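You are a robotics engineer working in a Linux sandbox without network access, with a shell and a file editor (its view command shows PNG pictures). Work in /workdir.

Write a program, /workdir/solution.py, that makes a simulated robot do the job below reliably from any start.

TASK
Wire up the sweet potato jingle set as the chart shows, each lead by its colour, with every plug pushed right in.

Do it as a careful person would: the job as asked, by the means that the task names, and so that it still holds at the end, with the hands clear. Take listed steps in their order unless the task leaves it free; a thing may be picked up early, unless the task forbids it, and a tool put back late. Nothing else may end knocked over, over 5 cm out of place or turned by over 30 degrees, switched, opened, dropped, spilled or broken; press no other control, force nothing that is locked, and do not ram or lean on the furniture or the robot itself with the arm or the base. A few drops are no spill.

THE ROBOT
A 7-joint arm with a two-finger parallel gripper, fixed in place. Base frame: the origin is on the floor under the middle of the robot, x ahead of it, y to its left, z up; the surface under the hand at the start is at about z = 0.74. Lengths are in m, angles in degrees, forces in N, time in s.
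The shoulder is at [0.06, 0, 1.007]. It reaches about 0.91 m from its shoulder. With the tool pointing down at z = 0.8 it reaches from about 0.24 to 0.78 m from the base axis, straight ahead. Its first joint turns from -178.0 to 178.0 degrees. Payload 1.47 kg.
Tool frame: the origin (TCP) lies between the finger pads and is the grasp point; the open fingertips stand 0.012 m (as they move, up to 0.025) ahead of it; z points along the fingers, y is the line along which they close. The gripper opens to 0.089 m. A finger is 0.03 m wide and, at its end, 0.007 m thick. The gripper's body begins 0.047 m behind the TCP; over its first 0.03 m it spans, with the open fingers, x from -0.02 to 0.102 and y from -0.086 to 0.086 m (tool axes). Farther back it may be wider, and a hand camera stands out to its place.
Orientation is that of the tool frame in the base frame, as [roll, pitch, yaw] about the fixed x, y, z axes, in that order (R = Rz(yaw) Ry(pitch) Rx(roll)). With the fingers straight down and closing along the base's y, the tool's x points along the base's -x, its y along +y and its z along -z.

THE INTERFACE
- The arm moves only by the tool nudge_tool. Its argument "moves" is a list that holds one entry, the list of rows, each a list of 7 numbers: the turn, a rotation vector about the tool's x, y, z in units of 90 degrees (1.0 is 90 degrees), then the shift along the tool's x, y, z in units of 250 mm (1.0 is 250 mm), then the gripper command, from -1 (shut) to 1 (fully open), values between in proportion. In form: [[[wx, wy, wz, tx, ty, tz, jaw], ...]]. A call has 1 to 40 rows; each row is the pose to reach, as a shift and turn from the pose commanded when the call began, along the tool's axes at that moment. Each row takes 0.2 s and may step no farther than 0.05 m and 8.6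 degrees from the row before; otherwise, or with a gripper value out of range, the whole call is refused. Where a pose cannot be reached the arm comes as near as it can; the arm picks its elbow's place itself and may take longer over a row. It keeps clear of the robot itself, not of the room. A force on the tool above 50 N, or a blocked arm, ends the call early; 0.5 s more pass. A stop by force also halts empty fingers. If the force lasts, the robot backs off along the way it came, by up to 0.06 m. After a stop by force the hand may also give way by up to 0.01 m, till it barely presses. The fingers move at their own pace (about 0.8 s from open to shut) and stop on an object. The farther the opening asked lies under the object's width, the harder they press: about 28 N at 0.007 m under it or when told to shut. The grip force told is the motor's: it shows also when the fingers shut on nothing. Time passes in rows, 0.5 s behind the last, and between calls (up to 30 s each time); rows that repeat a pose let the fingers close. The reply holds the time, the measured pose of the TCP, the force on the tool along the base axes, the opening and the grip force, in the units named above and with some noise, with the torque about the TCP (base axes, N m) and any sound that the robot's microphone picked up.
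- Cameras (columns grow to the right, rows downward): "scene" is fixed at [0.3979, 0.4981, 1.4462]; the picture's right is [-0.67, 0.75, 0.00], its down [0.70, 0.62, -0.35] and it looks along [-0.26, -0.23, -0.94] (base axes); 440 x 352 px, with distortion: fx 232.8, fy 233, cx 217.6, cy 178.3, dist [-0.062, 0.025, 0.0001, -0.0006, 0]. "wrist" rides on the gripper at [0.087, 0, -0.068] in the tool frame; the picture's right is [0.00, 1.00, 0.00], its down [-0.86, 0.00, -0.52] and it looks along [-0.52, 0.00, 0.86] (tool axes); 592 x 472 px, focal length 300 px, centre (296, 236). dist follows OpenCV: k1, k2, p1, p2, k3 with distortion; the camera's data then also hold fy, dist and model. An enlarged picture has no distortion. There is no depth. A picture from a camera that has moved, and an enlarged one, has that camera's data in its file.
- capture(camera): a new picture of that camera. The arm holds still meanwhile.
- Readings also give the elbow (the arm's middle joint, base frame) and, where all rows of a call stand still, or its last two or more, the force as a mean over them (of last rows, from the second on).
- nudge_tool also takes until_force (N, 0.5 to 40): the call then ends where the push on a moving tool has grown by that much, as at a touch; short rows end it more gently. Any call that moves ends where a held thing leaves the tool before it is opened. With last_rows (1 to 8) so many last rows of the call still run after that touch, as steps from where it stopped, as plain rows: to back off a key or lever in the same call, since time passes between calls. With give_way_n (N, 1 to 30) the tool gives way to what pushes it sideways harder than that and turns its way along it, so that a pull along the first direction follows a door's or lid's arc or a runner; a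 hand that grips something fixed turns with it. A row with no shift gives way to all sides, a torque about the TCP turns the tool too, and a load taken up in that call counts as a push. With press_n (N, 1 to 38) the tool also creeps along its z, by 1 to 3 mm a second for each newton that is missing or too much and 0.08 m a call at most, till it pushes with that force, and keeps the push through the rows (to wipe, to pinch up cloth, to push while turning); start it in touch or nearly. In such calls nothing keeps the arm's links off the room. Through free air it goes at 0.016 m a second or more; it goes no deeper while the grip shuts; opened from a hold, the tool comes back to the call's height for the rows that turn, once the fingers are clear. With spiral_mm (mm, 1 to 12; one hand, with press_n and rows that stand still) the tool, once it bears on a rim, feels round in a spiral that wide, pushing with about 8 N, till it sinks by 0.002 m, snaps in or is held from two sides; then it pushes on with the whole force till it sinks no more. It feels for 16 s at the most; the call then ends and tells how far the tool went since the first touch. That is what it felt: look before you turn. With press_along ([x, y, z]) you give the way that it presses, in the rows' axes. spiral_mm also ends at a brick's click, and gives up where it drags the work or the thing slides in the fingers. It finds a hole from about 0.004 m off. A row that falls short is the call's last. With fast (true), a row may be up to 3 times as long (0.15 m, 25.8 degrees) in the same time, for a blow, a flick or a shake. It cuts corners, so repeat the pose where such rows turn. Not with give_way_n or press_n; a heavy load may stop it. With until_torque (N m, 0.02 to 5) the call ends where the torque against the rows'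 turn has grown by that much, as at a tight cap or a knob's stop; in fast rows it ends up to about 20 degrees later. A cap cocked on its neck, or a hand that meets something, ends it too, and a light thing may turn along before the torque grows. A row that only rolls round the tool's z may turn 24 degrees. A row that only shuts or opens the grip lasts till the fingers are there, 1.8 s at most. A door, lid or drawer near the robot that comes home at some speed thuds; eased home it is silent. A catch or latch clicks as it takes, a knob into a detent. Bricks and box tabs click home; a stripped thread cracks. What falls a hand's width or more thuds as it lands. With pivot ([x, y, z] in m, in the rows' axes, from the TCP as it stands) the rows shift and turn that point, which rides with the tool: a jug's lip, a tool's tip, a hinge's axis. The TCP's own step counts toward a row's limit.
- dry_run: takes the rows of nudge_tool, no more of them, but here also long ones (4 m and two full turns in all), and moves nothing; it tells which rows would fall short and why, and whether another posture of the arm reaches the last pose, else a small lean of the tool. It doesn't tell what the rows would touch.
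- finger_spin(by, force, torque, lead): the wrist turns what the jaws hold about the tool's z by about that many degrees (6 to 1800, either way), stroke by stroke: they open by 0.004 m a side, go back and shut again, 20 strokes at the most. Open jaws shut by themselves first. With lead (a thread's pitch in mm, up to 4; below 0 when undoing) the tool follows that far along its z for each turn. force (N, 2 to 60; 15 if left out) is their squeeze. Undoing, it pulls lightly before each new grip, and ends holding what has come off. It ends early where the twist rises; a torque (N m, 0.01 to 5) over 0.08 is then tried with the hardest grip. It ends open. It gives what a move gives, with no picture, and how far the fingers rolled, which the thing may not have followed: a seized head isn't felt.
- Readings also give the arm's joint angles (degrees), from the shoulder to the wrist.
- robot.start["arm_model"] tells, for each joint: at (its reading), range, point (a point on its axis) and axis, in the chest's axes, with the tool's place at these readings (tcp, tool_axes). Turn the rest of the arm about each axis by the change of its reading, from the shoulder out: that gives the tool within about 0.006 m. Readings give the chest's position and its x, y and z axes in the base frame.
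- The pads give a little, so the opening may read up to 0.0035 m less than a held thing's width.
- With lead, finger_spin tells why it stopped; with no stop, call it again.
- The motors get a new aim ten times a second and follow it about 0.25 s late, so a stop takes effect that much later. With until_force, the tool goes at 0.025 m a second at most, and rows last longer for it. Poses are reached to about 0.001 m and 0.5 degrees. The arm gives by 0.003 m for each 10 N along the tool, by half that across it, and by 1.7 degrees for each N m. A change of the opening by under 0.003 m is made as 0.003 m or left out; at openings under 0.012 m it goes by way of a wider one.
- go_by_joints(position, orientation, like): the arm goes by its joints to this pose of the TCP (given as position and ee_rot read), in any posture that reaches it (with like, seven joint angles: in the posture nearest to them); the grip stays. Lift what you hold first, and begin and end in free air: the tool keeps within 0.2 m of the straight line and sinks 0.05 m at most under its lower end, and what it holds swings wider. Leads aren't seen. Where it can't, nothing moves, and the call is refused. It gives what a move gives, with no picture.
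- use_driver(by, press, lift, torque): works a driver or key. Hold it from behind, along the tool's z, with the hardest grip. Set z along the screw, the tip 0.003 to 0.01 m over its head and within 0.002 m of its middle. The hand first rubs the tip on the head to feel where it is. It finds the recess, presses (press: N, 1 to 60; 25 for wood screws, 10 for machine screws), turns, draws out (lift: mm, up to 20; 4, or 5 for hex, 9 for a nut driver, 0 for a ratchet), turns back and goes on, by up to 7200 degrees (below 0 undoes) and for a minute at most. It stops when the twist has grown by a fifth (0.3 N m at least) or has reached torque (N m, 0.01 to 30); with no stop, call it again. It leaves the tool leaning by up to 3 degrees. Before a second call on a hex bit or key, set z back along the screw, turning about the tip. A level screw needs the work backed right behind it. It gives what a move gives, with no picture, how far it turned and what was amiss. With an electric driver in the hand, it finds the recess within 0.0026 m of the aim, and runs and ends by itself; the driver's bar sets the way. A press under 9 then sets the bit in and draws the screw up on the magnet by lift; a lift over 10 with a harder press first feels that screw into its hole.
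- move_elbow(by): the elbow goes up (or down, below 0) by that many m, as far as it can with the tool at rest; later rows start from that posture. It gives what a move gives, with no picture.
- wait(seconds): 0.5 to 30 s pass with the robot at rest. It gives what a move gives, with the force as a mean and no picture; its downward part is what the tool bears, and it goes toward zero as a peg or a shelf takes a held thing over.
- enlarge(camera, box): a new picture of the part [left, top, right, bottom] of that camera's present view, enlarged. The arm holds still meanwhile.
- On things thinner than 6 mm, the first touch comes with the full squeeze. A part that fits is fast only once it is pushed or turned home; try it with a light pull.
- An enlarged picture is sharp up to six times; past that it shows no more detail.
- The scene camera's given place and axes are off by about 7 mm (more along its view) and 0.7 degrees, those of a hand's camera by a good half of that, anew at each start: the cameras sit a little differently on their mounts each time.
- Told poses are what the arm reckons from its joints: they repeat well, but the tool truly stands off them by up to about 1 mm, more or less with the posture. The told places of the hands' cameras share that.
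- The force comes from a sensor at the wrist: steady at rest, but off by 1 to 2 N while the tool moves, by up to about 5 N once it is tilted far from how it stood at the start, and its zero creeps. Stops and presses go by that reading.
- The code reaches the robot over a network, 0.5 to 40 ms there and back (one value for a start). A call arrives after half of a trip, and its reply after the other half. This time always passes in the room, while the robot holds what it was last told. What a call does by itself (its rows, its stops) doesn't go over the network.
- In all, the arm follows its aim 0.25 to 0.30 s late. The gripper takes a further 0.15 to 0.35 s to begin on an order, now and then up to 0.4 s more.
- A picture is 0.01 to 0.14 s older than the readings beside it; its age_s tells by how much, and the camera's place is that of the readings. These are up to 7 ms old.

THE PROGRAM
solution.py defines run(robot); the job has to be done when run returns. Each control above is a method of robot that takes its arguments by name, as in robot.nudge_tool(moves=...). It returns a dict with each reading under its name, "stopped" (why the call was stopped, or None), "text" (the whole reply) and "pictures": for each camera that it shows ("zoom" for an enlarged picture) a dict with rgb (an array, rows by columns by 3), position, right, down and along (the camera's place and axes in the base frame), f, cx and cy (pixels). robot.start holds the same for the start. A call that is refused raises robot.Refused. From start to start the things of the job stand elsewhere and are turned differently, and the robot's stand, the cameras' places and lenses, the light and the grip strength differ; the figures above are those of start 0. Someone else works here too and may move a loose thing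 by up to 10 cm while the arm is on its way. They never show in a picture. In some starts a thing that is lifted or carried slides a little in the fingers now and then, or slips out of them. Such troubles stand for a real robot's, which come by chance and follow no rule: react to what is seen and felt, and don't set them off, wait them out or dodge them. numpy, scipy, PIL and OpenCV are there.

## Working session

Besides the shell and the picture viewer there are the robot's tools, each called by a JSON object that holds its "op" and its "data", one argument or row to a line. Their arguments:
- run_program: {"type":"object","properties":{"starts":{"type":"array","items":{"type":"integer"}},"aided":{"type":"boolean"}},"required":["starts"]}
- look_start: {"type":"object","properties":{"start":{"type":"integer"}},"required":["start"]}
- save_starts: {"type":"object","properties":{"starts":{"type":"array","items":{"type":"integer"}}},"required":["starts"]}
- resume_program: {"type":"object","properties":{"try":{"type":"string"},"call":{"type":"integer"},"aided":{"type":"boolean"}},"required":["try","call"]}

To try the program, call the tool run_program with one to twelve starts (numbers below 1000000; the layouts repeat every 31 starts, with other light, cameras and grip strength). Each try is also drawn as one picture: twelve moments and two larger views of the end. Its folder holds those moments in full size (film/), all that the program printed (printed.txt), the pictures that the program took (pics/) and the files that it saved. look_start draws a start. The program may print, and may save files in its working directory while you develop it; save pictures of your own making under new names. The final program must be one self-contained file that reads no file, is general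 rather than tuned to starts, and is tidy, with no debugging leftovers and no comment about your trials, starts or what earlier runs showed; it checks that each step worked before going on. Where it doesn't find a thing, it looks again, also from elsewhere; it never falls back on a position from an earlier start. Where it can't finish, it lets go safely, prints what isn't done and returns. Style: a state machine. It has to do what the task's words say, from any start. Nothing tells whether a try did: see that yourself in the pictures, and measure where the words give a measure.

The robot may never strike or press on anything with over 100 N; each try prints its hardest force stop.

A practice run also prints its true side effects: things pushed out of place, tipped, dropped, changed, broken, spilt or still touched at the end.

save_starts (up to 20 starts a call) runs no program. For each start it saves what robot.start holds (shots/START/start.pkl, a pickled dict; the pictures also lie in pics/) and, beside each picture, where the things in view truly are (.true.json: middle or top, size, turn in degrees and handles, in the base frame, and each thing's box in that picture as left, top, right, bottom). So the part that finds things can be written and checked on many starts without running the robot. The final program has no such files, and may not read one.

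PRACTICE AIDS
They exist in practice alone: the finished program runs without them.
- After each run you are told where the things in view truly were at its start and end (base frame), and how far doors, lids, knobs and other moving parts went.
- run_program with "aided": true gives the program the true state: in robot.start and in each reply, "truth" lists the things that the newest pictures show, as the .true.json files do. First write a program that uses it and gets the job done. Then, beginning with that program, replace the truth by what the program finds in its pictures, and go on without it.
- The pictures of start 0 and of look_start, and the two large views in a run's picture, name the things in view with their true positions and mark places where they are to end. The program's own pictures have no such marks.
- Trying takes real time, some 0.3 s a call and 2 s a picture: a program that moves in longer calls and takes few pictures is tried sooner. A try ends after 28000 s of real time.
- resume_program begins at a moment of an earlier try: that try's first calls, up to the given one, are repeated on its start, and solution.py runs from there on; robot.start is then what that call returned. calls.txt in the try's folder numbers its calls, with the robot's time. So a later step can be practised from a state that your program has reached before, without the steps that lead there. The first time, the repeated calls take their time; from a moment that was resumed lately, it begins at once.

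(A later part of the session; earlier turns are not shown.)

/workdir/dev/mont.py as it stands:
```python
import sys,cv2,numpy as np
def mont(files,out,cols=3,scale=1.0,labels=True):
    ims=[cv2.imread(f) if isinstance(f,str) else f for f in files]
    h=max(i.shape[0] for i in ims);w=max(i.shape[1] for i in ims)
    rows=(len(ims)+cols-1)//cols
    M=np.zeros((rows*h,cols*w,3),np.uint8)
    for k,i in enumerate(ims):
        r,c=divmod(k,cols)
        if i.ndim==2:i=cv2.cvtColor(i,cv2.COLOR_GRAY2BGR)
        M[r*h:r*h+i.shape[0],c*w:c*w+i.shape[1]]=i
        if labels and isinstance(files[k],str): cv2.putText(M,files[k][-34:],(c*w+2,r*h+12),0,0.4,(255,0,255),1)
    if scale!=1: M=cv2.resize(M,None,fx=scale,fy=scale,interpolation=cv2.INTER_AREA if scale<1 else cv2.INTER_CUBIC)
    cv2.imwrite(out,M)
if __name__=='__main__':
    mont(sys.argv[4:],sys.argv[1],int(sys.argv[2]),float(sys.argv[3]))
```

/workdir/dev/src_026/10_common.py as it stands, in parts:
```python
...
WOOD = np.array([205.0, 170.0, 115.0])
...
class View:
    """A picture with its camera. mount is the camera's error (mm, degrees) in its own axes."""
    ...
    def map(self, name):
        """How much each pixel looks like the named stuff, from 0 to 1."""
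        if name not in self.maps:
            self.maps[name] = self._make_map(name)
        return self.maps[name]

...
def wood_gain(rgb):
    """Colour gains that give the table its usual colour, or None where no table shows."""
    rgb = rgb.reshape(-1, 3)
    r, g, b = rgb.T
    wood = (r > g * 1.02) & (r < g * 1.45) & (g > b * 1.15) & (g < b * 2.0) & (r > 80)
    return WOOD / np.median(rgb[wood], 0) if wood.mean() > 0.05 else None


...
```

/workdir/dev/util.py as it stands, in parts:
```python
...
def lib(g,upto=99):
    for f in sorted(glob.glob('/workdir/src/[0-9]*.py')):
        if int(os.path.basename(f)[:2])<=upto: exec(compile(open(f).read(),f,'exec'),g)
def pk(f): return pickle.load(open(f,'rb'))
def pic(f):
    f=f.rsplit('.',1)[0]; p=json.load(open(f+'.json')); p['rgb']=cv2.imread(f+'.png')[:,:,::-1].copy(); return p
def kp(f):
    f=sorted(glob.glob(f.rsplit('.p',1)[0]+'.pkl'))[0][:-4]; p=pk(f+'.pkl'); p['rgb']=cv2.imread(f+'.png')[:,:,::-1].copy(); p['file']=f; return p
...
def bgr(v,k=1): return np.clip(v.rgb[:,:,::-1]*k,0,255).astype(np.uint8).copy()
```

```bash
cd /workdir && for s in 196 136; do echo == $s; cat runs/032_start$s/log.txt; ls runs/032_start$s runs/032_start$s/pics; done; cat dev/util.py; cat dev/cams.py; cat dev/build.py; python3 dev/ev.py runs/032_*
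```

```text
== 196
== find_leads
  #2 t1/1 0.0519 0.5158 1.1194 a -0 -0 0 F -0 0 0 w88.8 q 90 9 2 81 0 90 -89 
  #3 t5/3 0.0463 0.4570 1.1407 a -96 -24 -0 F -0 1 0 w88.8 q 86 -22 6 119 -1 59 8 
leads [224, 0, 7, 0]
middle [0.1518 0.5877 0.    ]
== calibrate
  #6 t8/8 0.0665 0.5730 0.8695 a -14 -10 0 F 0 -0 0 w88.8 q 85 24 1 102 11 52 -86 
  #7 t9/8 0.0650 0.5726 0.8400 a -14 -10 -0 F 0 -0 0 w88.8 q 84 27 2 104 12 49 -87 
  #9 t12/11 0.0650 0.5727 0.8403 a -15 -10 -0 F 0 -0 0 w13.6 q 84 27 2 104 12 49 -87 
mount [ 0.6341 -0.5714 -5.6779  0.0214 -0.0397  0.0564]
== survey
  #11 t14/14 0.0650 0.5719 0.9901 a -15 -10 -0 F 0 0 0 w88.8 q 82 18 4 92 9 69 -82 
  #12 t17/15 0.1292 0.4104 1.0291 a 46 24 -0 F 1 -0 0 w88.8 q 86 -26 2 138 -19 51 -129 
   [pic k001_u]
  #14 t18/17 0.0484 0.4279 1.0310 a 65 25 0 F 0 -1 0 w88.8 q 93 -25 3 138 -15 46 -141 
   [pic k002_u]
  #16 t20/19 -0.1007 0.4166 1.0305 a 81 24 0 F 0 -1 0 w88.8 q 102 -21 13 134 -11 47 -140 
   [pic k003_u]
  #18 t29/51 -0.1853 0.3890 1.0298 a 96 24 0 F -0 -1 -0 w88.8 q 174 -25 -41 131 -39 54 -123 
  #19 t30/52 -0.1843 0.3886 1.0492 a 95 24 0 F -0 -1 -0 w88.8 q 174 -26 -40 129 -38 57 -124  out of reach, approached as far as the arm can: row 1 (row 1: the arm would meet the robot's body; short by 0.011 m and 0.0 degrees)
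!! refused dict_keys(['position', 'orientation', 'like'])
  #21 t33/54 -0.1848 0.3885 1.0489 a -0 -1 9 F 0 -0 0 w88.8 q 165 -13 -37 116 -14 67 -47  out of reach, approached as far as the arm can: row 14 (row 14: the arm would meet the robot's body; short by 0.0 m and 7.0 degrees)
  #22 t37/56 -0.1852 0.3880 1.0299 a 96 24 0 F -0 -1 0 w88.8 q 175 -25 -42 131 -39 54 -123 
   [pic k004_u]
  #24 t37/58 -0.1851 0.3882 1.0300 a 96 24 0 F -1 -1 -0 w88.8 q 175 -25 -42 131 -39 54 -123  out of reach, approached as far as the arm can: row 1 (row 1: the arm would meet the robot's body; short by 0.04 m and 6.0 degrees)
  #25 t38/58 -0.1853 0.3885 1.0382 a 96 24 0 F -0 -1 -0 w88.8 q 175 -26 -41 130 -38 56 -124  out of reach, approached as far as the arm can: row 1 (row 1: the arm would meet the robot's body; short by 0.021 m and 0.0 degrees)
  #26 t41/60 0.2120 0.3743 1.0603 a 36 24 -0 F 1 -0 0 w88.8 q 73 -30 2 136 -17 56 -134 position=[0.21164645548133684, 0.37430706362849536, 1.06] orientation=[-180.0, 24.000000000000007, -144.48535376085306] like=[67.94520231028336, 0.0, 0.0, 110.0, 0.0, 70.0, -132.4092981214325] 
  #27 t42/60 0.2111 0.3743 1.0296 a 35 24 -0 F 0 -0 0 w88.8 q 73 -29 2 140 -18 51 -131 
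   [pic k005_u]
  #29 t51/97 -0.0417 0.4273 1.0303 a 56 24 -0 F 0 -1 -0 w88.8 q 86 -20 24 131 -14 54 -120 
   [pic k006_u]
  #31 t54/99 0.2744 0.3323 1.0283 a 30 24 0 F 0 -0 -0 w88.8 q 68 -32 -4 143 -20 50 -136 
   [pic k007_u]
== finish
runs/032_start196:
calls.txt
film
film.png
k001_u.pkl
k001_u.png
k002_u.pkl
k002_u.png
k003_u.pkl
k003_u.png
k004_u.pkl
k004_u.png
k005_u.pkl
k005_u.png
k006_u.pkl
k006_u.png
k007_u.pkl
k007_u.png
log.txt
pics
printed.txt
solution.py

runs/032_start196/pics:
000_scene.json
000_scene.png
000_wrist.json
000_wrist.png
001_wrist.json
001_wrist.png
004_wrist.json
004_wrist.png
005_wrist.json
005_wrist.png
009_zoom.json
009_zoom.png
011_zoom.json
011_zoom.png
015_wrist.json
015_wrist.png
017_wrist.json
017_wrist.png
020_wrist.json
020_wrist.png
028_wrist.json
028_wrist.png
034_wrist.json
034_wrist.png
037_wrist.json
037_wrist.png
039_wrist.json
039_wrist.png
== 136
== find_leads
  #2 t1/1 0.0122 0.4314 1.1193 a -0 -0 -0 F -0 -0 -0 w88.8 q 95 -8 1 100 0 87 -84 
  #3 t4/3 0.0127 0.4592 1.1400 a -92 -24 -0 F 0 -0 -0 w88.8 q 84 -22 11 118 2 59 6 
leads [211, 0, 2, 1]
middle [0.1867 0.6665 0.    ]
  #6 t6/6 0.1245 0.4420 1.1403 a -106 -24 -0 F -0 -0 0 w88.8 q 76 -24 6 121 -1 60 7 
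leads [164, 244, 8, 331]
middle [0.3277 0.4626 0.    ]
  #9 t8/9 0.2657 0.3740 1.1401 a -126 -24 -0 F -0 -0 -0 w88.8 q 67 -28 -3 124 -6 61 11 
leads [168, 194, 52, 567]
middle [0.3307 0.4488 0.    ]
== calibrate
  #12 t11/12 0.2527 0.4658 0.8697 a -36 -10 0 F -0 0 0 w88.8 q 78 12 -15 120 17 48 -91 
  #13 t12/13 0.2527 0.4656 0.8396 a -36 -10 -0 F -0 0 0 w88.8 q 77 16 -14 120 19 44 -93 
  #15 t15/15 0.2523 0.4658 0.8397 a -36 -10 -0 F -0 0 0 w13.7 q 77 16 -13 120 19 44 -93 
mount [-3.6998 -0.4345 -3.4865 -0.1191 -0.3851  0.2641]
== survey
  #17 t17/18 0.2518 0.4648 0.9909 a -37 -10 0 F -0 0 0 w88.4 q 76 4 -13 109 12 66 -85 
  #18 t20/20 0.2737 0.3334 1.0297 a 24 24 0 F 0 0 -0 w88.4 q 79 -31 -12 140 -27 55 -123 
   [pic k001_u]
  #20 t21/22 0.2041 0.3776 1.0295 a 44 24 -0 F 0 0 0 w88.4 q 87 -31 -10 142 -24 50 -134 
   [pic k002_u]
  #22 t23/24 0.0626 0.4258 1.0300 a 58 24 -0 F 0 0 0 w88.4 q 96 -24 0 137 -19 50 -133 
   [pic k003_u]
  #24 t31/51 -0.0270 0.4288 1.0303 a 74 24 -0 F 0 0 0 w88.4 q 104 -23 2 136 -16 47 -139 
   [pic k004_u]
  #26 t34/53 0.3364 0.2674 1.0275 a 14 24 0 F 0 0 0 w88.4 q 71 -35 -16 143 -31 56 -124 
   [pic k005_u]
  #28 t43/80 0.1204 0.4133 1.0307 a 34 24 -0 F 0 0 0 w88.4 q 87 -22 4 134 -22 57 -113 
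   [pic k006_u]
  #30 t45/82 0.3789 0.2061 1.0289 a 9 24 0 F -0 0 -0 w88.4 q 66 -39 -23 144 -34 57 -128 
   [pic k007_u]
  #32 t56/124 0.1226 0.6499 0.8910 a 57 24 -0 F 0 0 0 w88.4 q 91 27 -5 101 -18 33 -136 
   [pic k008_battery]
battery True [0.1802 0.7384 0.774 ] 45.1
  #34 t59/129 0.2432 0.5789 0.8911 a 57 24 0 F 0 0 -0 w88.4 q 78 18 -5 116 -12 24 -153 
   [pic k009_sensor]
sensor False [0.296  0.6618 0.774 ] 57.1
  #36 t60/131 0.2153 0.5899 0.8825 a 42 29 0 F 0 0 -0 w88.4 q 93 20 -16 115 -28 24 -120 
   [pic k010_sensor]
sensor True [0.2794 0.6393 0.774 ] 45.1
  #38 t62/135 0.2153 0.5899 0.9112 a 42 29 0 F 0 0 0 w88.4 q 92 17 -14 114 -27 28 -122 
  #39 t70/140 0.3937 0.4785 0.9116 a 111 14 -20 F -0 0 -0 w88.4 q 114 24 -61 120 40 29 99 
  #40 t72/141 0.4267 0.4608 0.9114 a 57 24 0 F 0 0 -0 w88.4 q 112 29 -66 116 52 36 138 
  #41 t74/142 0.4256 0.4609 1.0604 a 57 24 0 F 0 0 -0 w88.4 q 125 23 -86 104 35 54 151 
  #42 t76/143 0.4261 0.4610 1.0602 a 57 24 0 F 0 0 -1 w88.4 q 60 4 -9 105 5 48 171 position=[0.4261131424404598, 0.4604835595315271, 1.06] orientation=[-180.0, 23.840000000000018, -122.8589993660291] like=[51.51311157418434, 0.0, 0.0, 110.0, 0.0, 70.0, 171.72687694708296] 
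  #43 t78/144 0.4266 0.4598 0.8904 a 57 24 0 F 0 -0 -0 w88.4 q 58 15 -7 121 11 20 165 
   [pic k011_player]
player False [0.4799 0.543  0.774 ] 57.1
  #45 t87/151 0.4038 0.4695 0.8839 a -12 17 23 F 0 0 -0 w88.4 q 17 18 36 123 -44 19 -83 
  #46 t89/153 0.3988 0.4703 0.8818 a 42 29 0 F 0 0 0 w88.4 q 12 19 43 123 -53 21 -126 
  #47 t90/154 0.3986 0.4713 1.0603 a 42 29 0 F 0 0 -0 w88.4 q -6 -1 61 113 -9 40 -160 
  #48 t92/155 0.3991 0.4704 1.0603 a 42 29 0 F 0 0 0 w88.4 q -6 -1 61 113 -9 40 -161 position=[0.399283161550604, 0.4706186273733041, 1.06] orientation=[179.99999999999997, 28.840000000000014, -137.8589993660291] like=[54.21102933886791, 0.0, 0.0, 110.0, 0.0, 70.0, -159.84663414642912] 
  #49 t94/156 0.3995 0.4692 0.8807 a 42 29 -0 F 0 0 0 w88.4 q 11 20 44 123 -53 21 -126 
   [pic k012_player]
player False [0.4799 0.543  0.774 ] 57.1
  #51 t96/158 0.3993 0.4702 0.9079 a 42 29 -0 F 0 0 -0 w88.4 q 7 16 48 123 -46 23 -132 
  #52 t104/163 0.4498 0.4696 0.9062 a 110 11 -10 F 0 -0 -0 w88.4 q 44 21 6 105 3 40 118 
  #53 t106/164 0.4558 0.4698 0.9073 a 72 14 0 F 0 0 -0 w88.4 q 48 22 0 102 8 44 151 
   [pic k013_player]
player False [0.4799 0.543  0.774 ] 57.1
== finish
  #55 t108/166 0.4149 0.4060 1.0585 a 72 14 0 F 0 0 -0 w88.4 q 47 2 0 104 7 62 152 
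  #56 t112/168 0.3264 0.3056 1.1594 a -123 -24 0 F -1 0 -0 w88.4 q 47 -31 0 122 4 66 -12 position=[0.32677157590830974, 0.30520920969699566, 1.1594543262103627] orientation=[180.0, -23.423619960045535, 57.14100063397088] like=[48.8445486452163, 0.0, 0.0, 110.0, 0.0, 70.0, -11.481525173776078] 
  #57 t113/169 0.3274 0.3049 1.1593 a -123 -24 0 F -0 0 -0 w88.4 q 47 -31 0 122 4 66 -12 
runs/032_start136:
calls.txt
film
film.png
k001_u.pkl
k001_u.png
k002_u.pkl
k002_u.png
k003_u.pkl
k003_u.png
k004_u.pkl
k004_u.png
k005_u.pkl
k005_u.png
k006_u.pkl
k006_u.png
k007_u.pkl
k007_u.png
k008_battery.pkl
k008_battery.png
k009_sensor.pkl
k009_sensor.png
k010_sensor.pkl
k010_sensor.png
k011_player.pkl
k011_player.png
k012_player.pkl
k012_player.png
k013_player.pkl
k013_player.png
log.txt
pics
printed.txt
solution.py

runs/032_start136/pics:
000_scene.json
000_scene.png
000_wrist.json
000_wrist.png
001_wrist.json
001_wrist.png
004_wrist.json
004_wrist.png
005_wrist.json
005_wrist.png
008_wrist.json
008_wrist.png
009_wrist.json
009_wrist.png
011_wrist.json
011_wrist.png
012_wrist.json
012_wrist.png
016_zoom.json
016_zoom.png
018_zoom.json
018_zoom.png
022_wrist.json
022_wrist.png
024_wrist.json
024_wrist.png
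027_wrist.json
027_wrist.png
030_wrist.json
030_wrist.png
032_wrist.json
032_wrist.png
035_wrist.json
035_wrist.png
037_wrist.json
037_wrist.png
040_zoom.json
040_zoom.png
042_zoom.json
042_zoom.png
044_zoom.json
044_zoom.png
054_zoom.json
054_zoom.png
062_zoom.json
062_zoom.png
067_zoom.json
067_zoom.png
import glob,pickle,json,os,sys,numpy as np,cv2
sys.path.insert(0,'/workdir/dev')
from mont import mont
np.set_printoptions(precision=2,suppress=True,linewidth=200)
def lib(g,upto=99):
    for f in sorted(glob.glob('/workdir/src/[0-9]*.py')):
        if int(os.path.basename(f)[:2])<=upto: exec(compile(open(f).read(),f,'exec'),g)
def pk(f): return pickle.load(open(f,'rb'))
def pic(f):
    f=f.rsplit('.',1)[0]; p=json.load(open(f+'.json')); p['rgb']=cv2.imread(f+'.png')[:,:,::-1].copy(); return p
def kp(f):
    f=sorted(glob.glob(f.rsplit('.p',1)[0]+'.pkl'))[0][:-4]; p=pk(f+'.pkl'); p['rgb']=cv2.imread(f+'.png')[:,:,::-1].copy(); p['file']=f; return p
def note(*a): pass
def keep(*a,**k): pass
def bgr(v,k=1): return np.clip(v.rgb[:,:,::-1]*k,0,255).astype(np.uint8).copy()
import sys; sys.path.insert(0,'/workdir/dev')
from util import *
lib(globals(),30)
rows=[]
for s in [89]+list(range(100,199)):
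    st=pk('/workdir/shots/%d/start.pkl'%s); p=st['pictures']['wrist']; rgb=p['rgb'].astype(np.float32)
    g=wood_gain(rgb)
    if g is None: print(s,'nowood'); continue
    w=WOOD/g; v=View(p,gain=g); t=cv2.erode(np.uint8(v.map('table')>.9),np.ones((9,9)))>0
    grey=rgb.mean(2); noise=np.median(np.abs(grey-cv2.GaussianBlur(grey,(0,0),1.5))[t])
    gx=np.hypot(*np.gradient(grey)); gb=np.hypot(*np.gradient(cv2.GaussianBlur(grey,(0,0),2)))
    sharp=np.percentile(gx,99.7)/np.percentile(gb,99.7)
    fin=np.median(grey[330:400,100:140])
    m=fit_mount([(v,st['width'])]); m=np.full(6,np.nan) if m is None else m
    rows.append([s,w.mean(),(w[0]-w[2])/w.sum(),(w[0]+w[2]-2*w[1])/w.sum(),noise,sharp,fin,np.linalg.norm(m[:2]),p['f']])
R=np.array(rows); print(R[0])
for i,n in enumerate('bright warm magenta noise sharp finger mount f'.split(),1):
    o=np.argsort(R[:,i]); print(n,'low',[(int(R[j,0]),round(float(R[j,i]),3)) for j in o[:3]],'med',np.nanmedian(R[:,i]).round(3),'high',[(int(R[j,0]),round(float(R[j,i]),3)) for j in o[-3:]])
"""build.py final | dev [extra.py]"""
import glob,sys,re
src=''.join(open(f).read() for f in sorted(glob.glob('/workdir/src/[0-9]*.py')))
if sys.argv[1]=='final': src=''.join(l for l in src.splitlines(True) if not l.rstrip().endswith('#dev'))
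else: src+=''.join('\n'+open(f).read() for f in sys.argv[2:])+open('/workdir/dev/wrap.py').read()
compile(src,'solution.py','exec'); open('/workdir/solution.py','w').write(src); print(len(src.splitlines()),'lines')
## runs/032_start111
k041 blue top.43 0/198 LEAVE
k044 UNPLUG h1.16:3. h1.77:0. ring[-0.2 0.3] T-5.1/2N P1.7/-11N* seat1.00:0.4
REVIEW seat1.00:-0.1 seat1.00:1.0 seat1.00:-0.6 seat.94:-0.4 seat1.00:-0.6 seat1.00:-0.8 seat1.00:-1.3 seat1.00:-0.0 FINISH
## runs/032_start120
k029 red top1.00 0/303 play hov1.00 LEAVE
k033 UNPLUG h1.96:0. h1.59:0.2 ring[-0.2 0.1] T-5.1/0N P1.1/-11N* seat1.00:-0.4
REVIEW seat1.00:-1.1 seat1.00:-0.5 seat1.00:-0.1 seat.92:-0.3 seat1.00:-0.1 seat1.00:0.5 seat1.00:0.3 seat1.00:-0.4 FINISH
## runs/032_start136
## runs/032_start137
k017 red top1.00 0/95 play hov1.00 LEAVE
k021 UNPLUG h2.66:-0.2 h2.60:-0.5 ring[0.1 -0.] T-7.4/1N S-4.9/-0N P-0.4/-25N* seat1.00:1.2
REVIEW seat1.00:0.8 seat1.00:0.7 seat1.00:-0.3 seat.98:-0.5 seat1.00:0.8 seat1.00:1.2 seat1.00:-0.3 seat1.00:0.8 FINISH
## runs/032_start138
REVIEW seat1.00:-3.8 seat1.00:-3.1 seat1.00:-2.1 seat.90:-2.3 seat1.00:-2.2 seat1.00:-1.2 seat1.00:-1.5 seat1.00:0.2 FINISH
## runs/032_start153
k029 red top1.00 0/107 play hov1.00 h1.48:1.5 ring[-0.2 0.5] T-3.3/1N P1.7/-40N h.84:-2.5 seat1.00:4.4 RESEAT P-1.4/-11N* seat1.00:1.2
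k049 blue top1.00 0/293 spea hov.96 LEAVE
k053 blue top1.00 0/279 spea hov1.00 LEAVE
k057 TUG blue LAY_OUT DROP#323
REVIEW seat1.00:2.7 seat1.00:1.3 seat1.00:0.7 seat.84:1.5 seat1.00:0.6 seat1.00:0.9 seat1.00:1.0 seat.98:0.1 FINISH
## runs/032_start161
k047 TUG blue DRAG#260 LAY_OUT
k050 blue top.87 17/123 LEAVE
k053 TUG blue LAY_OUT
REVIEW seat1.00:1.0 seat1.00:0.9 seat.90:0.6 seat.94:0.7 seat1.00:1.8 seat1.00:-0.8 seat1.00:-1.0 seat1.00:2.1 FINISH
## runs/032_start179
REVIEW seat1.00:-0.6 seat1.00:0.3 seat1.00:1.0 seat1.00:0.1 seat1.00:-0.4 seat1.00:0.8 seat1.00:0.3 seat.98:-0.2 FINISH
## runs/032_start183
k047 green top.85 36/0 LEAVE
k050 green top.85 20/98 LEAVE
k053 TUG green LAY_OUT DROP#286
REVIEW seat1.00:-0.6 seat1.00:-0.3 seat1.00:0.9 seat1.00:2.2 seat1.00:1.5 seat1.00:1.3 seat1.00:-0.7 seat1.00:0.7 FINISH
## runs/032_start196
## runs/032_start68
k047 TUG blue DRAG#274 LAY_OUT
k050 blue top.92 4/149 spea hov.90 DRAG#296 LAY_OUT
k054 blue top.67 18/204 LEAVE
k057 TUG blue LAY_OUT
k066 blue top1.00 0/74 play hov.96 LEAVE
k070 UNPLUG h1.76:-0.5 h1.70:0. ring[-0.4 0.] T-12.8/-0N S-4.1/-1N P-0.1/-10N* seat1.00:-0.9
k075 blue top1.00 0/73 play hov.96 LEAVE
k079 UNPLUG h1.80:1.2 h1.87:0. ring[0.1 0.1] T-3.5/1N P1.1/-10N* seat1.00:-0.2
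REVIEW seat1.00:-0.7 seat1.00:0.4 seat1.00:1.3 seat1.00:0.7 seat1.00:1.3 seat1.00:-0.3 seat1.00:0.8 seat1.00:1.1 FINISH
## runs/032_start89
k029 red top1.00 0/323 play hov1.00 LEAVE
k033 UNPLUG h1.72:1.5 h1.55:0.5 ring[-0.2 0.2] T-3./1N P2./-10N* seat.98:-0.2
REVIEW seat1.00:0.4 seat1.00:-0.0 seat1.00:0.1 seat1.00:0.3 seat1.00:-0.1 seat1.00:1.3 seat1.00:-0.1 seat.98:0.3 FINISH
```

```bash
cd /workdir && python3 dev/mont.py /tmp/m.png 3 0.9 runs/032_start196/pics/000_scene.png runs/032_start196/pics/005_wrist.png runs/032_start196/k001_u.png runs/032_start196/k002_u.png runs/032_start196/k005_u.png runs/032_start196/k007_u.png runs/032_start136/pics/012_wrist.png runs/032_start136/k001_u.png runs/032_start136/k002_u.png
```

```text
(no output)
```

View /tmp/m.png

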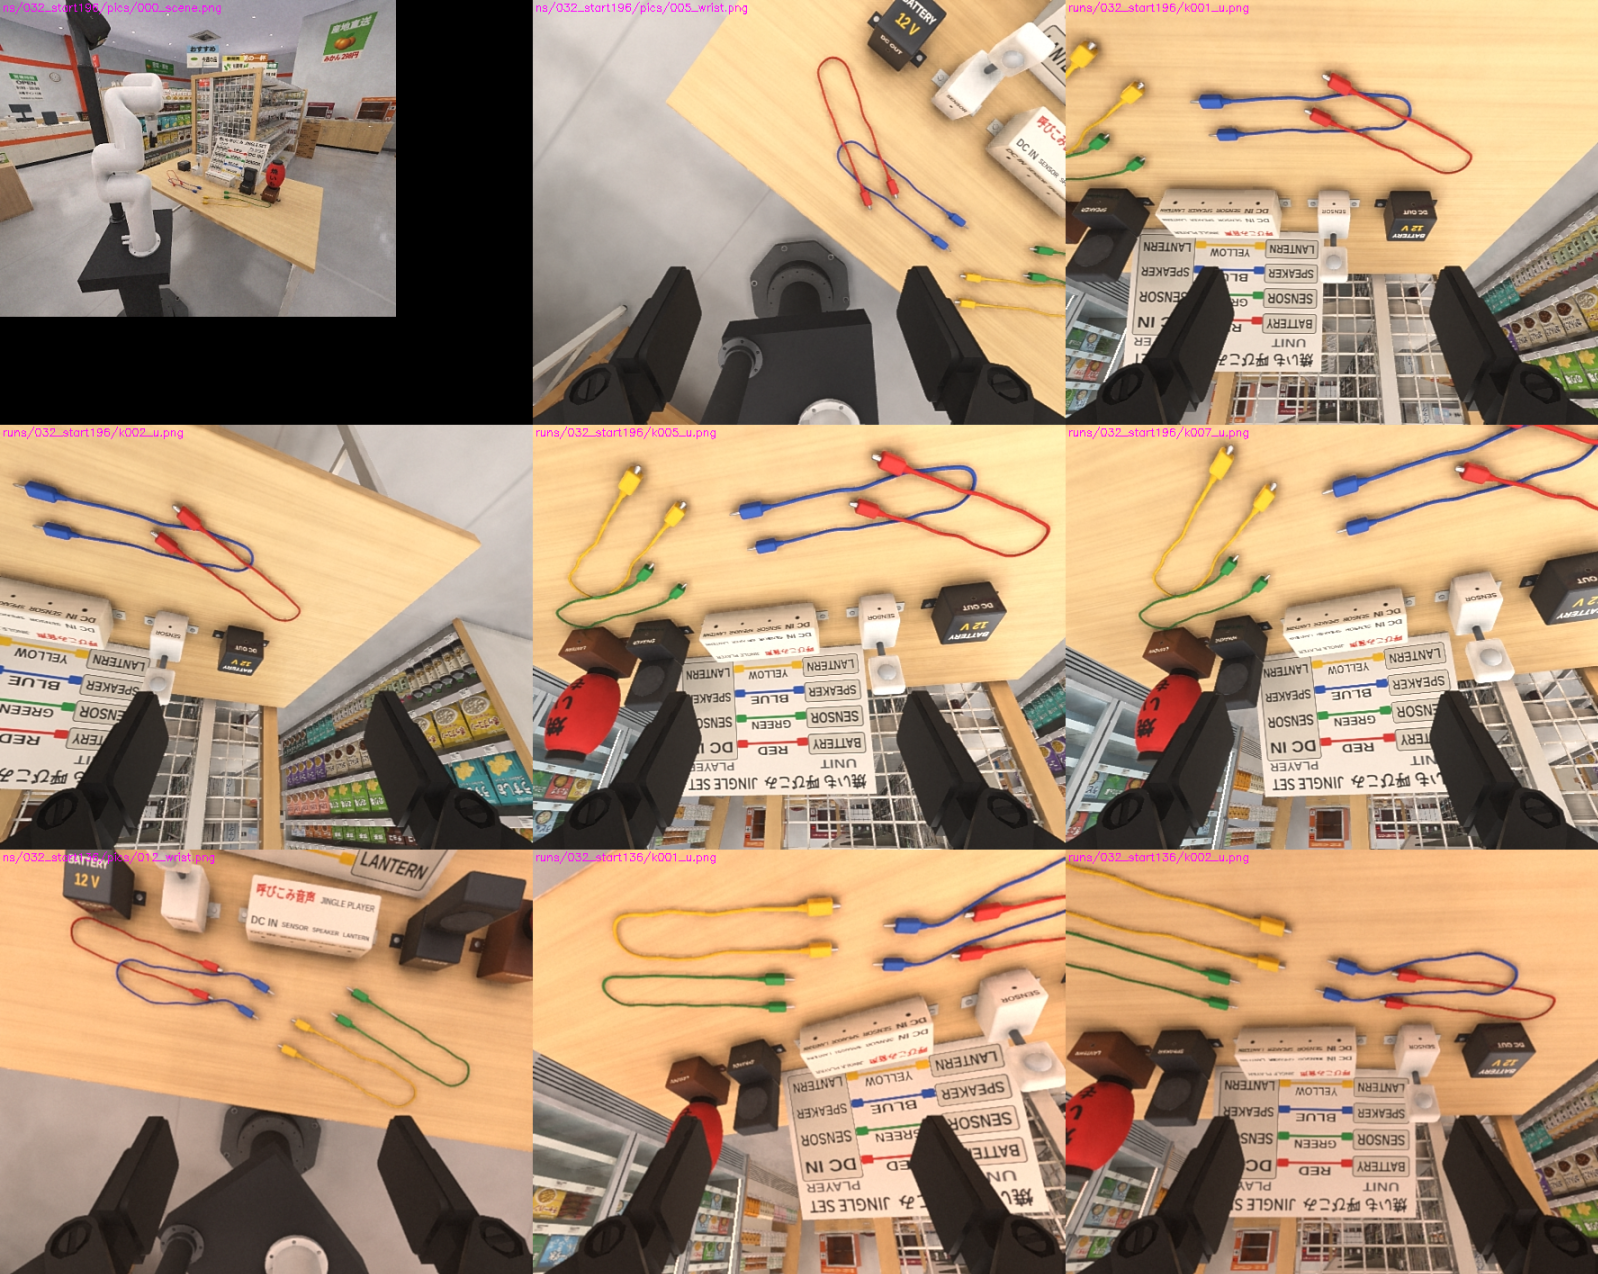

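```bash
cd /workdir && cat > /tmp/a.py <<'E'
import sys; sys.path.insert(0,'/workdir/dev')
from util import *
lib(globals(),40)
ims=[]
for s,ks in ((196,(5,7)),(136,(1,2))):
    for k in ks:
        p=kp('runs/032_start%d/k%03d_u.png'%(s,k)); print(s,p['gain'],WOOD/p['gain'], 'own', WOOD/wood_gain(p['rgb'].astype(np.float32)))
        v=View(p,p['mount'],p['gain'])
        ims.append(bgr(v)); ims.append(np.uint8(np.dstack([v.map('white'),v.map('wood'),v.map('brown')])*255)); ims.append(np.uint8(np.dstack([v.map('blue'),np.maximum(v.map('green'),v.map('yellow')),np.maximum(v.map('red'),v.map('yellow'))])*255))
cv2.imwrite('/tmp/m.png',cv2.resize(np.vstack([np.hstack(ims[i:i+3]) for i in range(0,12,3)]),None,fx=.8,fy=.8,interpolation=cv2.INTER_AREA))
E
python3 /tmp/a.py
```

```text
196 [0.86 0.85 0.79] [239. 199. 145.] own [253. 211. 152.]
196 [0.86 0.85 0.79] [239. 199. 145.] own [251. 207. 149.]
136 [0.81 0.85 0.82] [254. 200. 141.] own [253. 194. 136.]
136 [0.81 0.85 0.82] [254. 200. 141.] own [231. 173. 121.]
```

View /tmp/m.png

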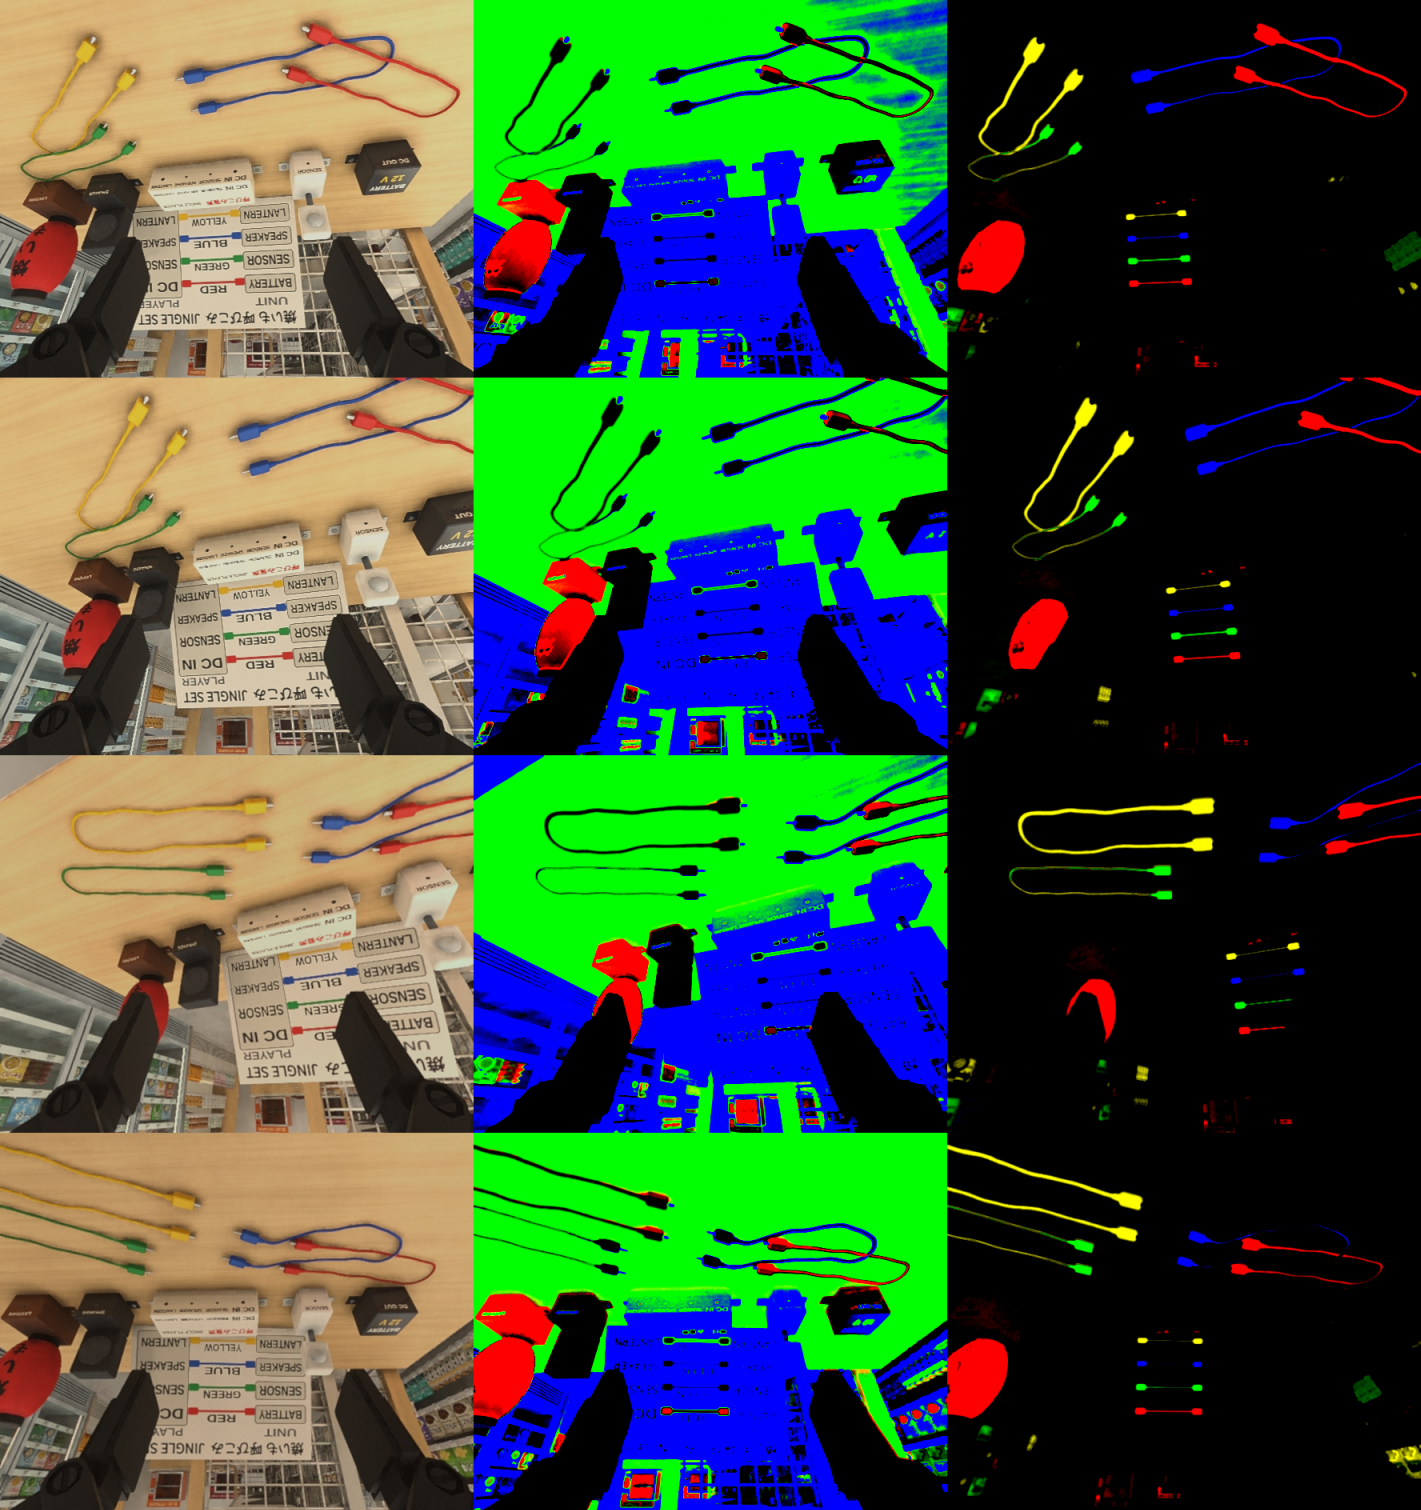

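```bash
cd /workdir && cat > /tmp/a.py <<'E'
import sys; sys.path.insert(0,'/workdir/dev')
from util import *
lib(globals(),40)
def stats(rgb):
    x=cv2.blur(rgb.astype(np.float32),(5,5)).reshape(-1,3); r,g,b=x.T
    ok=(g>90)&(r>g)
    l=np.log(g[ok]/np.maximum(b[ok],1)); h,e=np.histogram(l,np.arange(-.2,.8,.01)); h=ndimage.gaussian_filter1d(h.astype(float),1.5)
    c=e[:-1]+.005; pkw=c[np.argmax(h*(c>.17))]; pkf=c[np.argmax(h*(c<pkw-.15))]
    w=x[ok][np.abs(l-pkw)<.04]; un=w[w[:,0]<246]
    return np.exp(pkw),np.exp(pkf),np.median(un[:,0]/un[:,1]) if len(un) else np.nan,np.median(w[:,1]),1-len(un)/len(w),len(w)/len(x)
R=[]
for s in range(100,199):
    st=pk('/workdir/shots/%d/start.pkl'%s); R.append((s,)+stats(st['pictures']['wrist']['rgb']))
R=np.array(R)
for i,n in enumerate('g/b floor_g/b r/g g clipped share'.split(),1):
    o=np.argsort(R[:,i]); print(n,'low',[(int(R[j,0]),round(float(R[j,i]),2)) for j in o[:4]],'med',np.nanmedian(R[:,i]).round(3),'high',[(int(R[j,0]),round(float(R[j,i]),2)) for j in o[-12:]])
for s in (196,136,153,137,138):
    print(s)
    for f in sorted(glob.glob('runs/032_start%d/pics/*.png'%s))[:16]:
        if 'scene' in f: continue
        print('  ',os.path.basename(f),np.array(stats(pic(f)['rgb'])))
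E
python3 /tmp/a.py
```

```text
g/b low [(138, 1.19), (120, 1.22), (105, 1.23), (189, 1.23)] med 1.343 high [(171, 1.41), (108, 1.43), (124, 1.43), (136, 1.43), (113, 1.43), (117, 1.44), (125, 1.44), (152, 1.45), (182, 1.47), (195, 1.47), (137, 1.48), (100, 1.54)]
floor_g/b low [(138, 0.89), (131, 0.97), (120, 0.98), (143, 0.99)] med 1.046 high [(108, 1.09), (119, 1.09), (181, 1.09), (164, 1.09), (178, 1.09), (195, 1.1), (191, 1.11), (118, 1.11), (149, 1.11), (179, 1.12), (152, 1.12), (100, 1.16)]
r/g low [(120, 1.02), (111, 1.03), (138, 1.07), (105, 1.08)] med 1.162 high [(117, 1.21), (113, 1.22), (171, 1.22), (128, 1.22), (162, 1.23), (196, 1.23), (137, 1.24), (100, 1.25), (195, 1.25), (148, 1.26), (174, 1.28), (136, 1.34)]
g low [(183, 142.88), (141, 144.8), (179, 144.88), (152, 147.92)] med 180.32 high [(189, 202.4), (116, 202.8), (129, 203.24), (115, 207.84), (138, 207.96), (184, 209.36), (118, 211.92), (158, 213.84), (109, 219.48), (153, 220.04), (164, 221.84), (196, 223.64)]
clipped low [(100, 0.0), (101, 0.0), (102, 0.0), (103, 0.0)] med 0.0 high [(115, 0.08), (118, 0.1), (174, 0.1), (195, 0.13), (114, 0.18), (194, 0.29), (164, 0.42), (158, 0.43), (153, 0.44), (109, 0.45), (136, 0.63), (196, 0.88)]
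share low [(198, 0.22), (141, 0.24), (160, 0.24), (128, 0.25)] med 0.347 high [(188, 0.4), (175, 0.4), (107, 0.41), (187, 0.41), (196, 0.41), (111, 0.41), (170, 0.41), (138, 0.42), (127, 0.42), (152, 0.42), (133, 0.42), (122, 0.44)]
196
   000_wrist.png [  1.37   1.04   1.23 223.64   0.88   0.41]
   001_wrist.png [  1.37   1.04   1.22 217.92   0.75   0.41]
   004_wrist.png [  1.37   1.04   1.21 203.36   0.43   0.29]
   005_wrist.png [  1.37   1.04   1.21 208.44   0.59   0.29]
   009_zoom.png [  1.38   1.03   1.24 208.92   0.76   0.69]
   011_zoom.png [  1.38   1.19   1.25 215.56   0.92   0.66]
   015_wrist.png [  1.37   1.09   1.22 211.2    0.75   0.41]
   017_wrist.png [  1.37   1.05   1.2  203.32   0.43   0.31]
   020_wrist.png [  1.38   1.04   1.22 206.6    0.56   0.19]
   028_wrist.png [  1.37   1.04   1.22 211.32   0.71   0.14]
   034_wrist.png [  1.38   1.08   1.24 214.56   0.81   0.41]
   037_wrist.png [  1.38   1.04   1.24 211.44   0.76   0.25]
   039_wrist.png [  1.38   1.08   1.24 211.16   0.76   0.38]
136
   000_wrist.png [  1.43   1.09   1.34 192.28   0.63   0.29]
   001_wrist.png [  1.43   1.09   1.33 184.6    0.44   0.28]
   004_wrist.png [  1.43   1.09   1.35 190.76   0.67   0.26]
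   005_wrist.png [  1.43   1.09   1.33 182.28   0.41   0.26]
   008_wrist.png [  1.44   1.09   1.34 183.64   0.43   0.33]
   009_wrist.png [  1.44   1.09   1.34 185.     0.48   0.33]
   011_wrist.png [  1.43   1.09   1.36 203.56   0.85   0.39]
   012_wrist.png [  1.44   1.09   1.34 182.24   0.38   0.4 ]
   016_zoom.png [  1.47   1.26   1.36 163.84   0.     0.69]
   018_zoom.png [  1.44   1.08   1.36 181.92   0.52   0.58]
   022_wrist.png [  1.44   1.14   1.36 199.88   0.88   0.36]
   024_wrist.png [  1.44   1.14   1.34 179.52   0.31   0.38]
   027_wrist.png [  1.43   1.14   1.33 181.4    0.32   0.35]
   030_wrist.png [  1.44   1.09   1.33 178.92   0.19   0.25]
   032_wrist.png [  1.45   1.13   1.34 172.08   0.01   0.32]
153
   000_wrist.png [  1.33   1.02   1.12 220.04   0.44   0.29]
   001_wrist.png [  1.33   1.02   1.11 214.08   0.11   0.29]
   005_wrist.png [  1.33   1.05   1.11 196.04   0.     0.31]
   006_wrist.png [  1.32   1.05   1.11 215.6    0.14   0.3 ]
   008_wrist.png [  1.34   1.07   1.12 196.04   0.     0.44]
   009_wrist.png [  1.33   1.07   1.13 214.32   0.25   0.44]
   013_zoom.png [  1.37   1.17   1.15 189.76   0.     0.66]
   015_zoom.png [  1.36   1.05   1.15 202.4    0.     0.56]
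   019_wrist.png [  1.34   1.05   1.11 212.8    0.05   0.31]
   021_wrist.png [  1.34   1.06   1.12 213.6    0.07   0.34]
   024_wrist.png [  1.33   1.05   1.11 196.92   0.     0.34]
   027_zoom.png [  1.37   1.1    1.15 204.72   0.09   0.53]
   029_zoom.png [  1.38   1.08   1.16 190.8    0.     0.62]
   031_zoom.png [  1.36   1.06   1.13 193.04   0.     0.37]
   035_zoom.png [  1.37   1.08   1.17 185.4    0.     0.57]
137
   000_wrist.png [  1.48   1.08   1.24 158.48   0.     0.3 ]
   001_wrist.png [  1.48   1.08   1.24 148.88   0.     0.29]
   005_wrist.png [  1.48   1.09   1.24 150.24   0.     0.43]
   006_wrist.png [  1.48   1.09   1.24 153.96   0.     0.43]
   009_zoom.png [  1.53   1.08   1.25 142.4    0.     0.73]
   012_zoom.png [  1.51   1.3    1.25 133.68   0.     0.59]
   015_wrist.png [  1.5    1.13   1.24 159.36   0.     0.37]
   018_wrist.png [  1.5    1.13   1.24 162.     0.     0.39]
   020_wrist.png [  1.47   1.13   1.24 172.72   0.     0.41]
   023_zoom.png [  1.54   1.17   1.26 149.72   0.     0.56]
   025_zoom.png [  1.54   1.09   1.25 148.     0.     0.61]
   027_zoom.png [  1.51   1.13   1.24 153.84   0.     0.4 ]
   031_zoom.png [  1.53   1.16   1.25 140.28   0.     0.55]
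   033_zoom.png [  1.5    1.23   1.25 136.32   0.     0.55]
   039_zoom.png [  1.5    1.14   1.24 159.72   0.     0.16]
138
   000_wrist.png [  1.19   0.89   1.07 207.96   0.     0.42]
   001_wrist.png [  1.19   0.89   1.07 216.72   0.     0.42]
   004_wrist.png [  1.19   1.03   1.07 215.24   0.09   0.3 ]
   005_wrist.png [  1.19   1.03   1.07 199.36   0.     0.3 ]
   008_wrist.png [  1.19   1.03   1.07 201.4    0.     0.34]
   009_wrist.png [  1.19   1.03   1.07 216.44   0.18   0.35]
   011_wrist.png [  1.19   0.96   1.07 199.36   0.     0.44]
   012_wrist.png [  1.19   1.03   1.07 203.92   0.     0.44]
   019_zoom.png [  1.2    1.03   1.08 169.36   0.     0.67]
   021_zoom.png [  1.19   1.03   1.08 172.96   0.     0.63]
   025_wrist.png [  1.19   1.03   1.07 191.64   0.     0.34]
   027_wrist.png [  1.19   1.03   1.08 204.44   0.     0.36]
   029_wrist.png [  1.19   1.03   1.07 200.44   0.     0.4 ]
   032_zoom.png [  1.22   1.05   1.08 179.2    0.     0.57]
   034_zoom.png [  1.24   1.07   1.08 161.08   0.     0.55]
```

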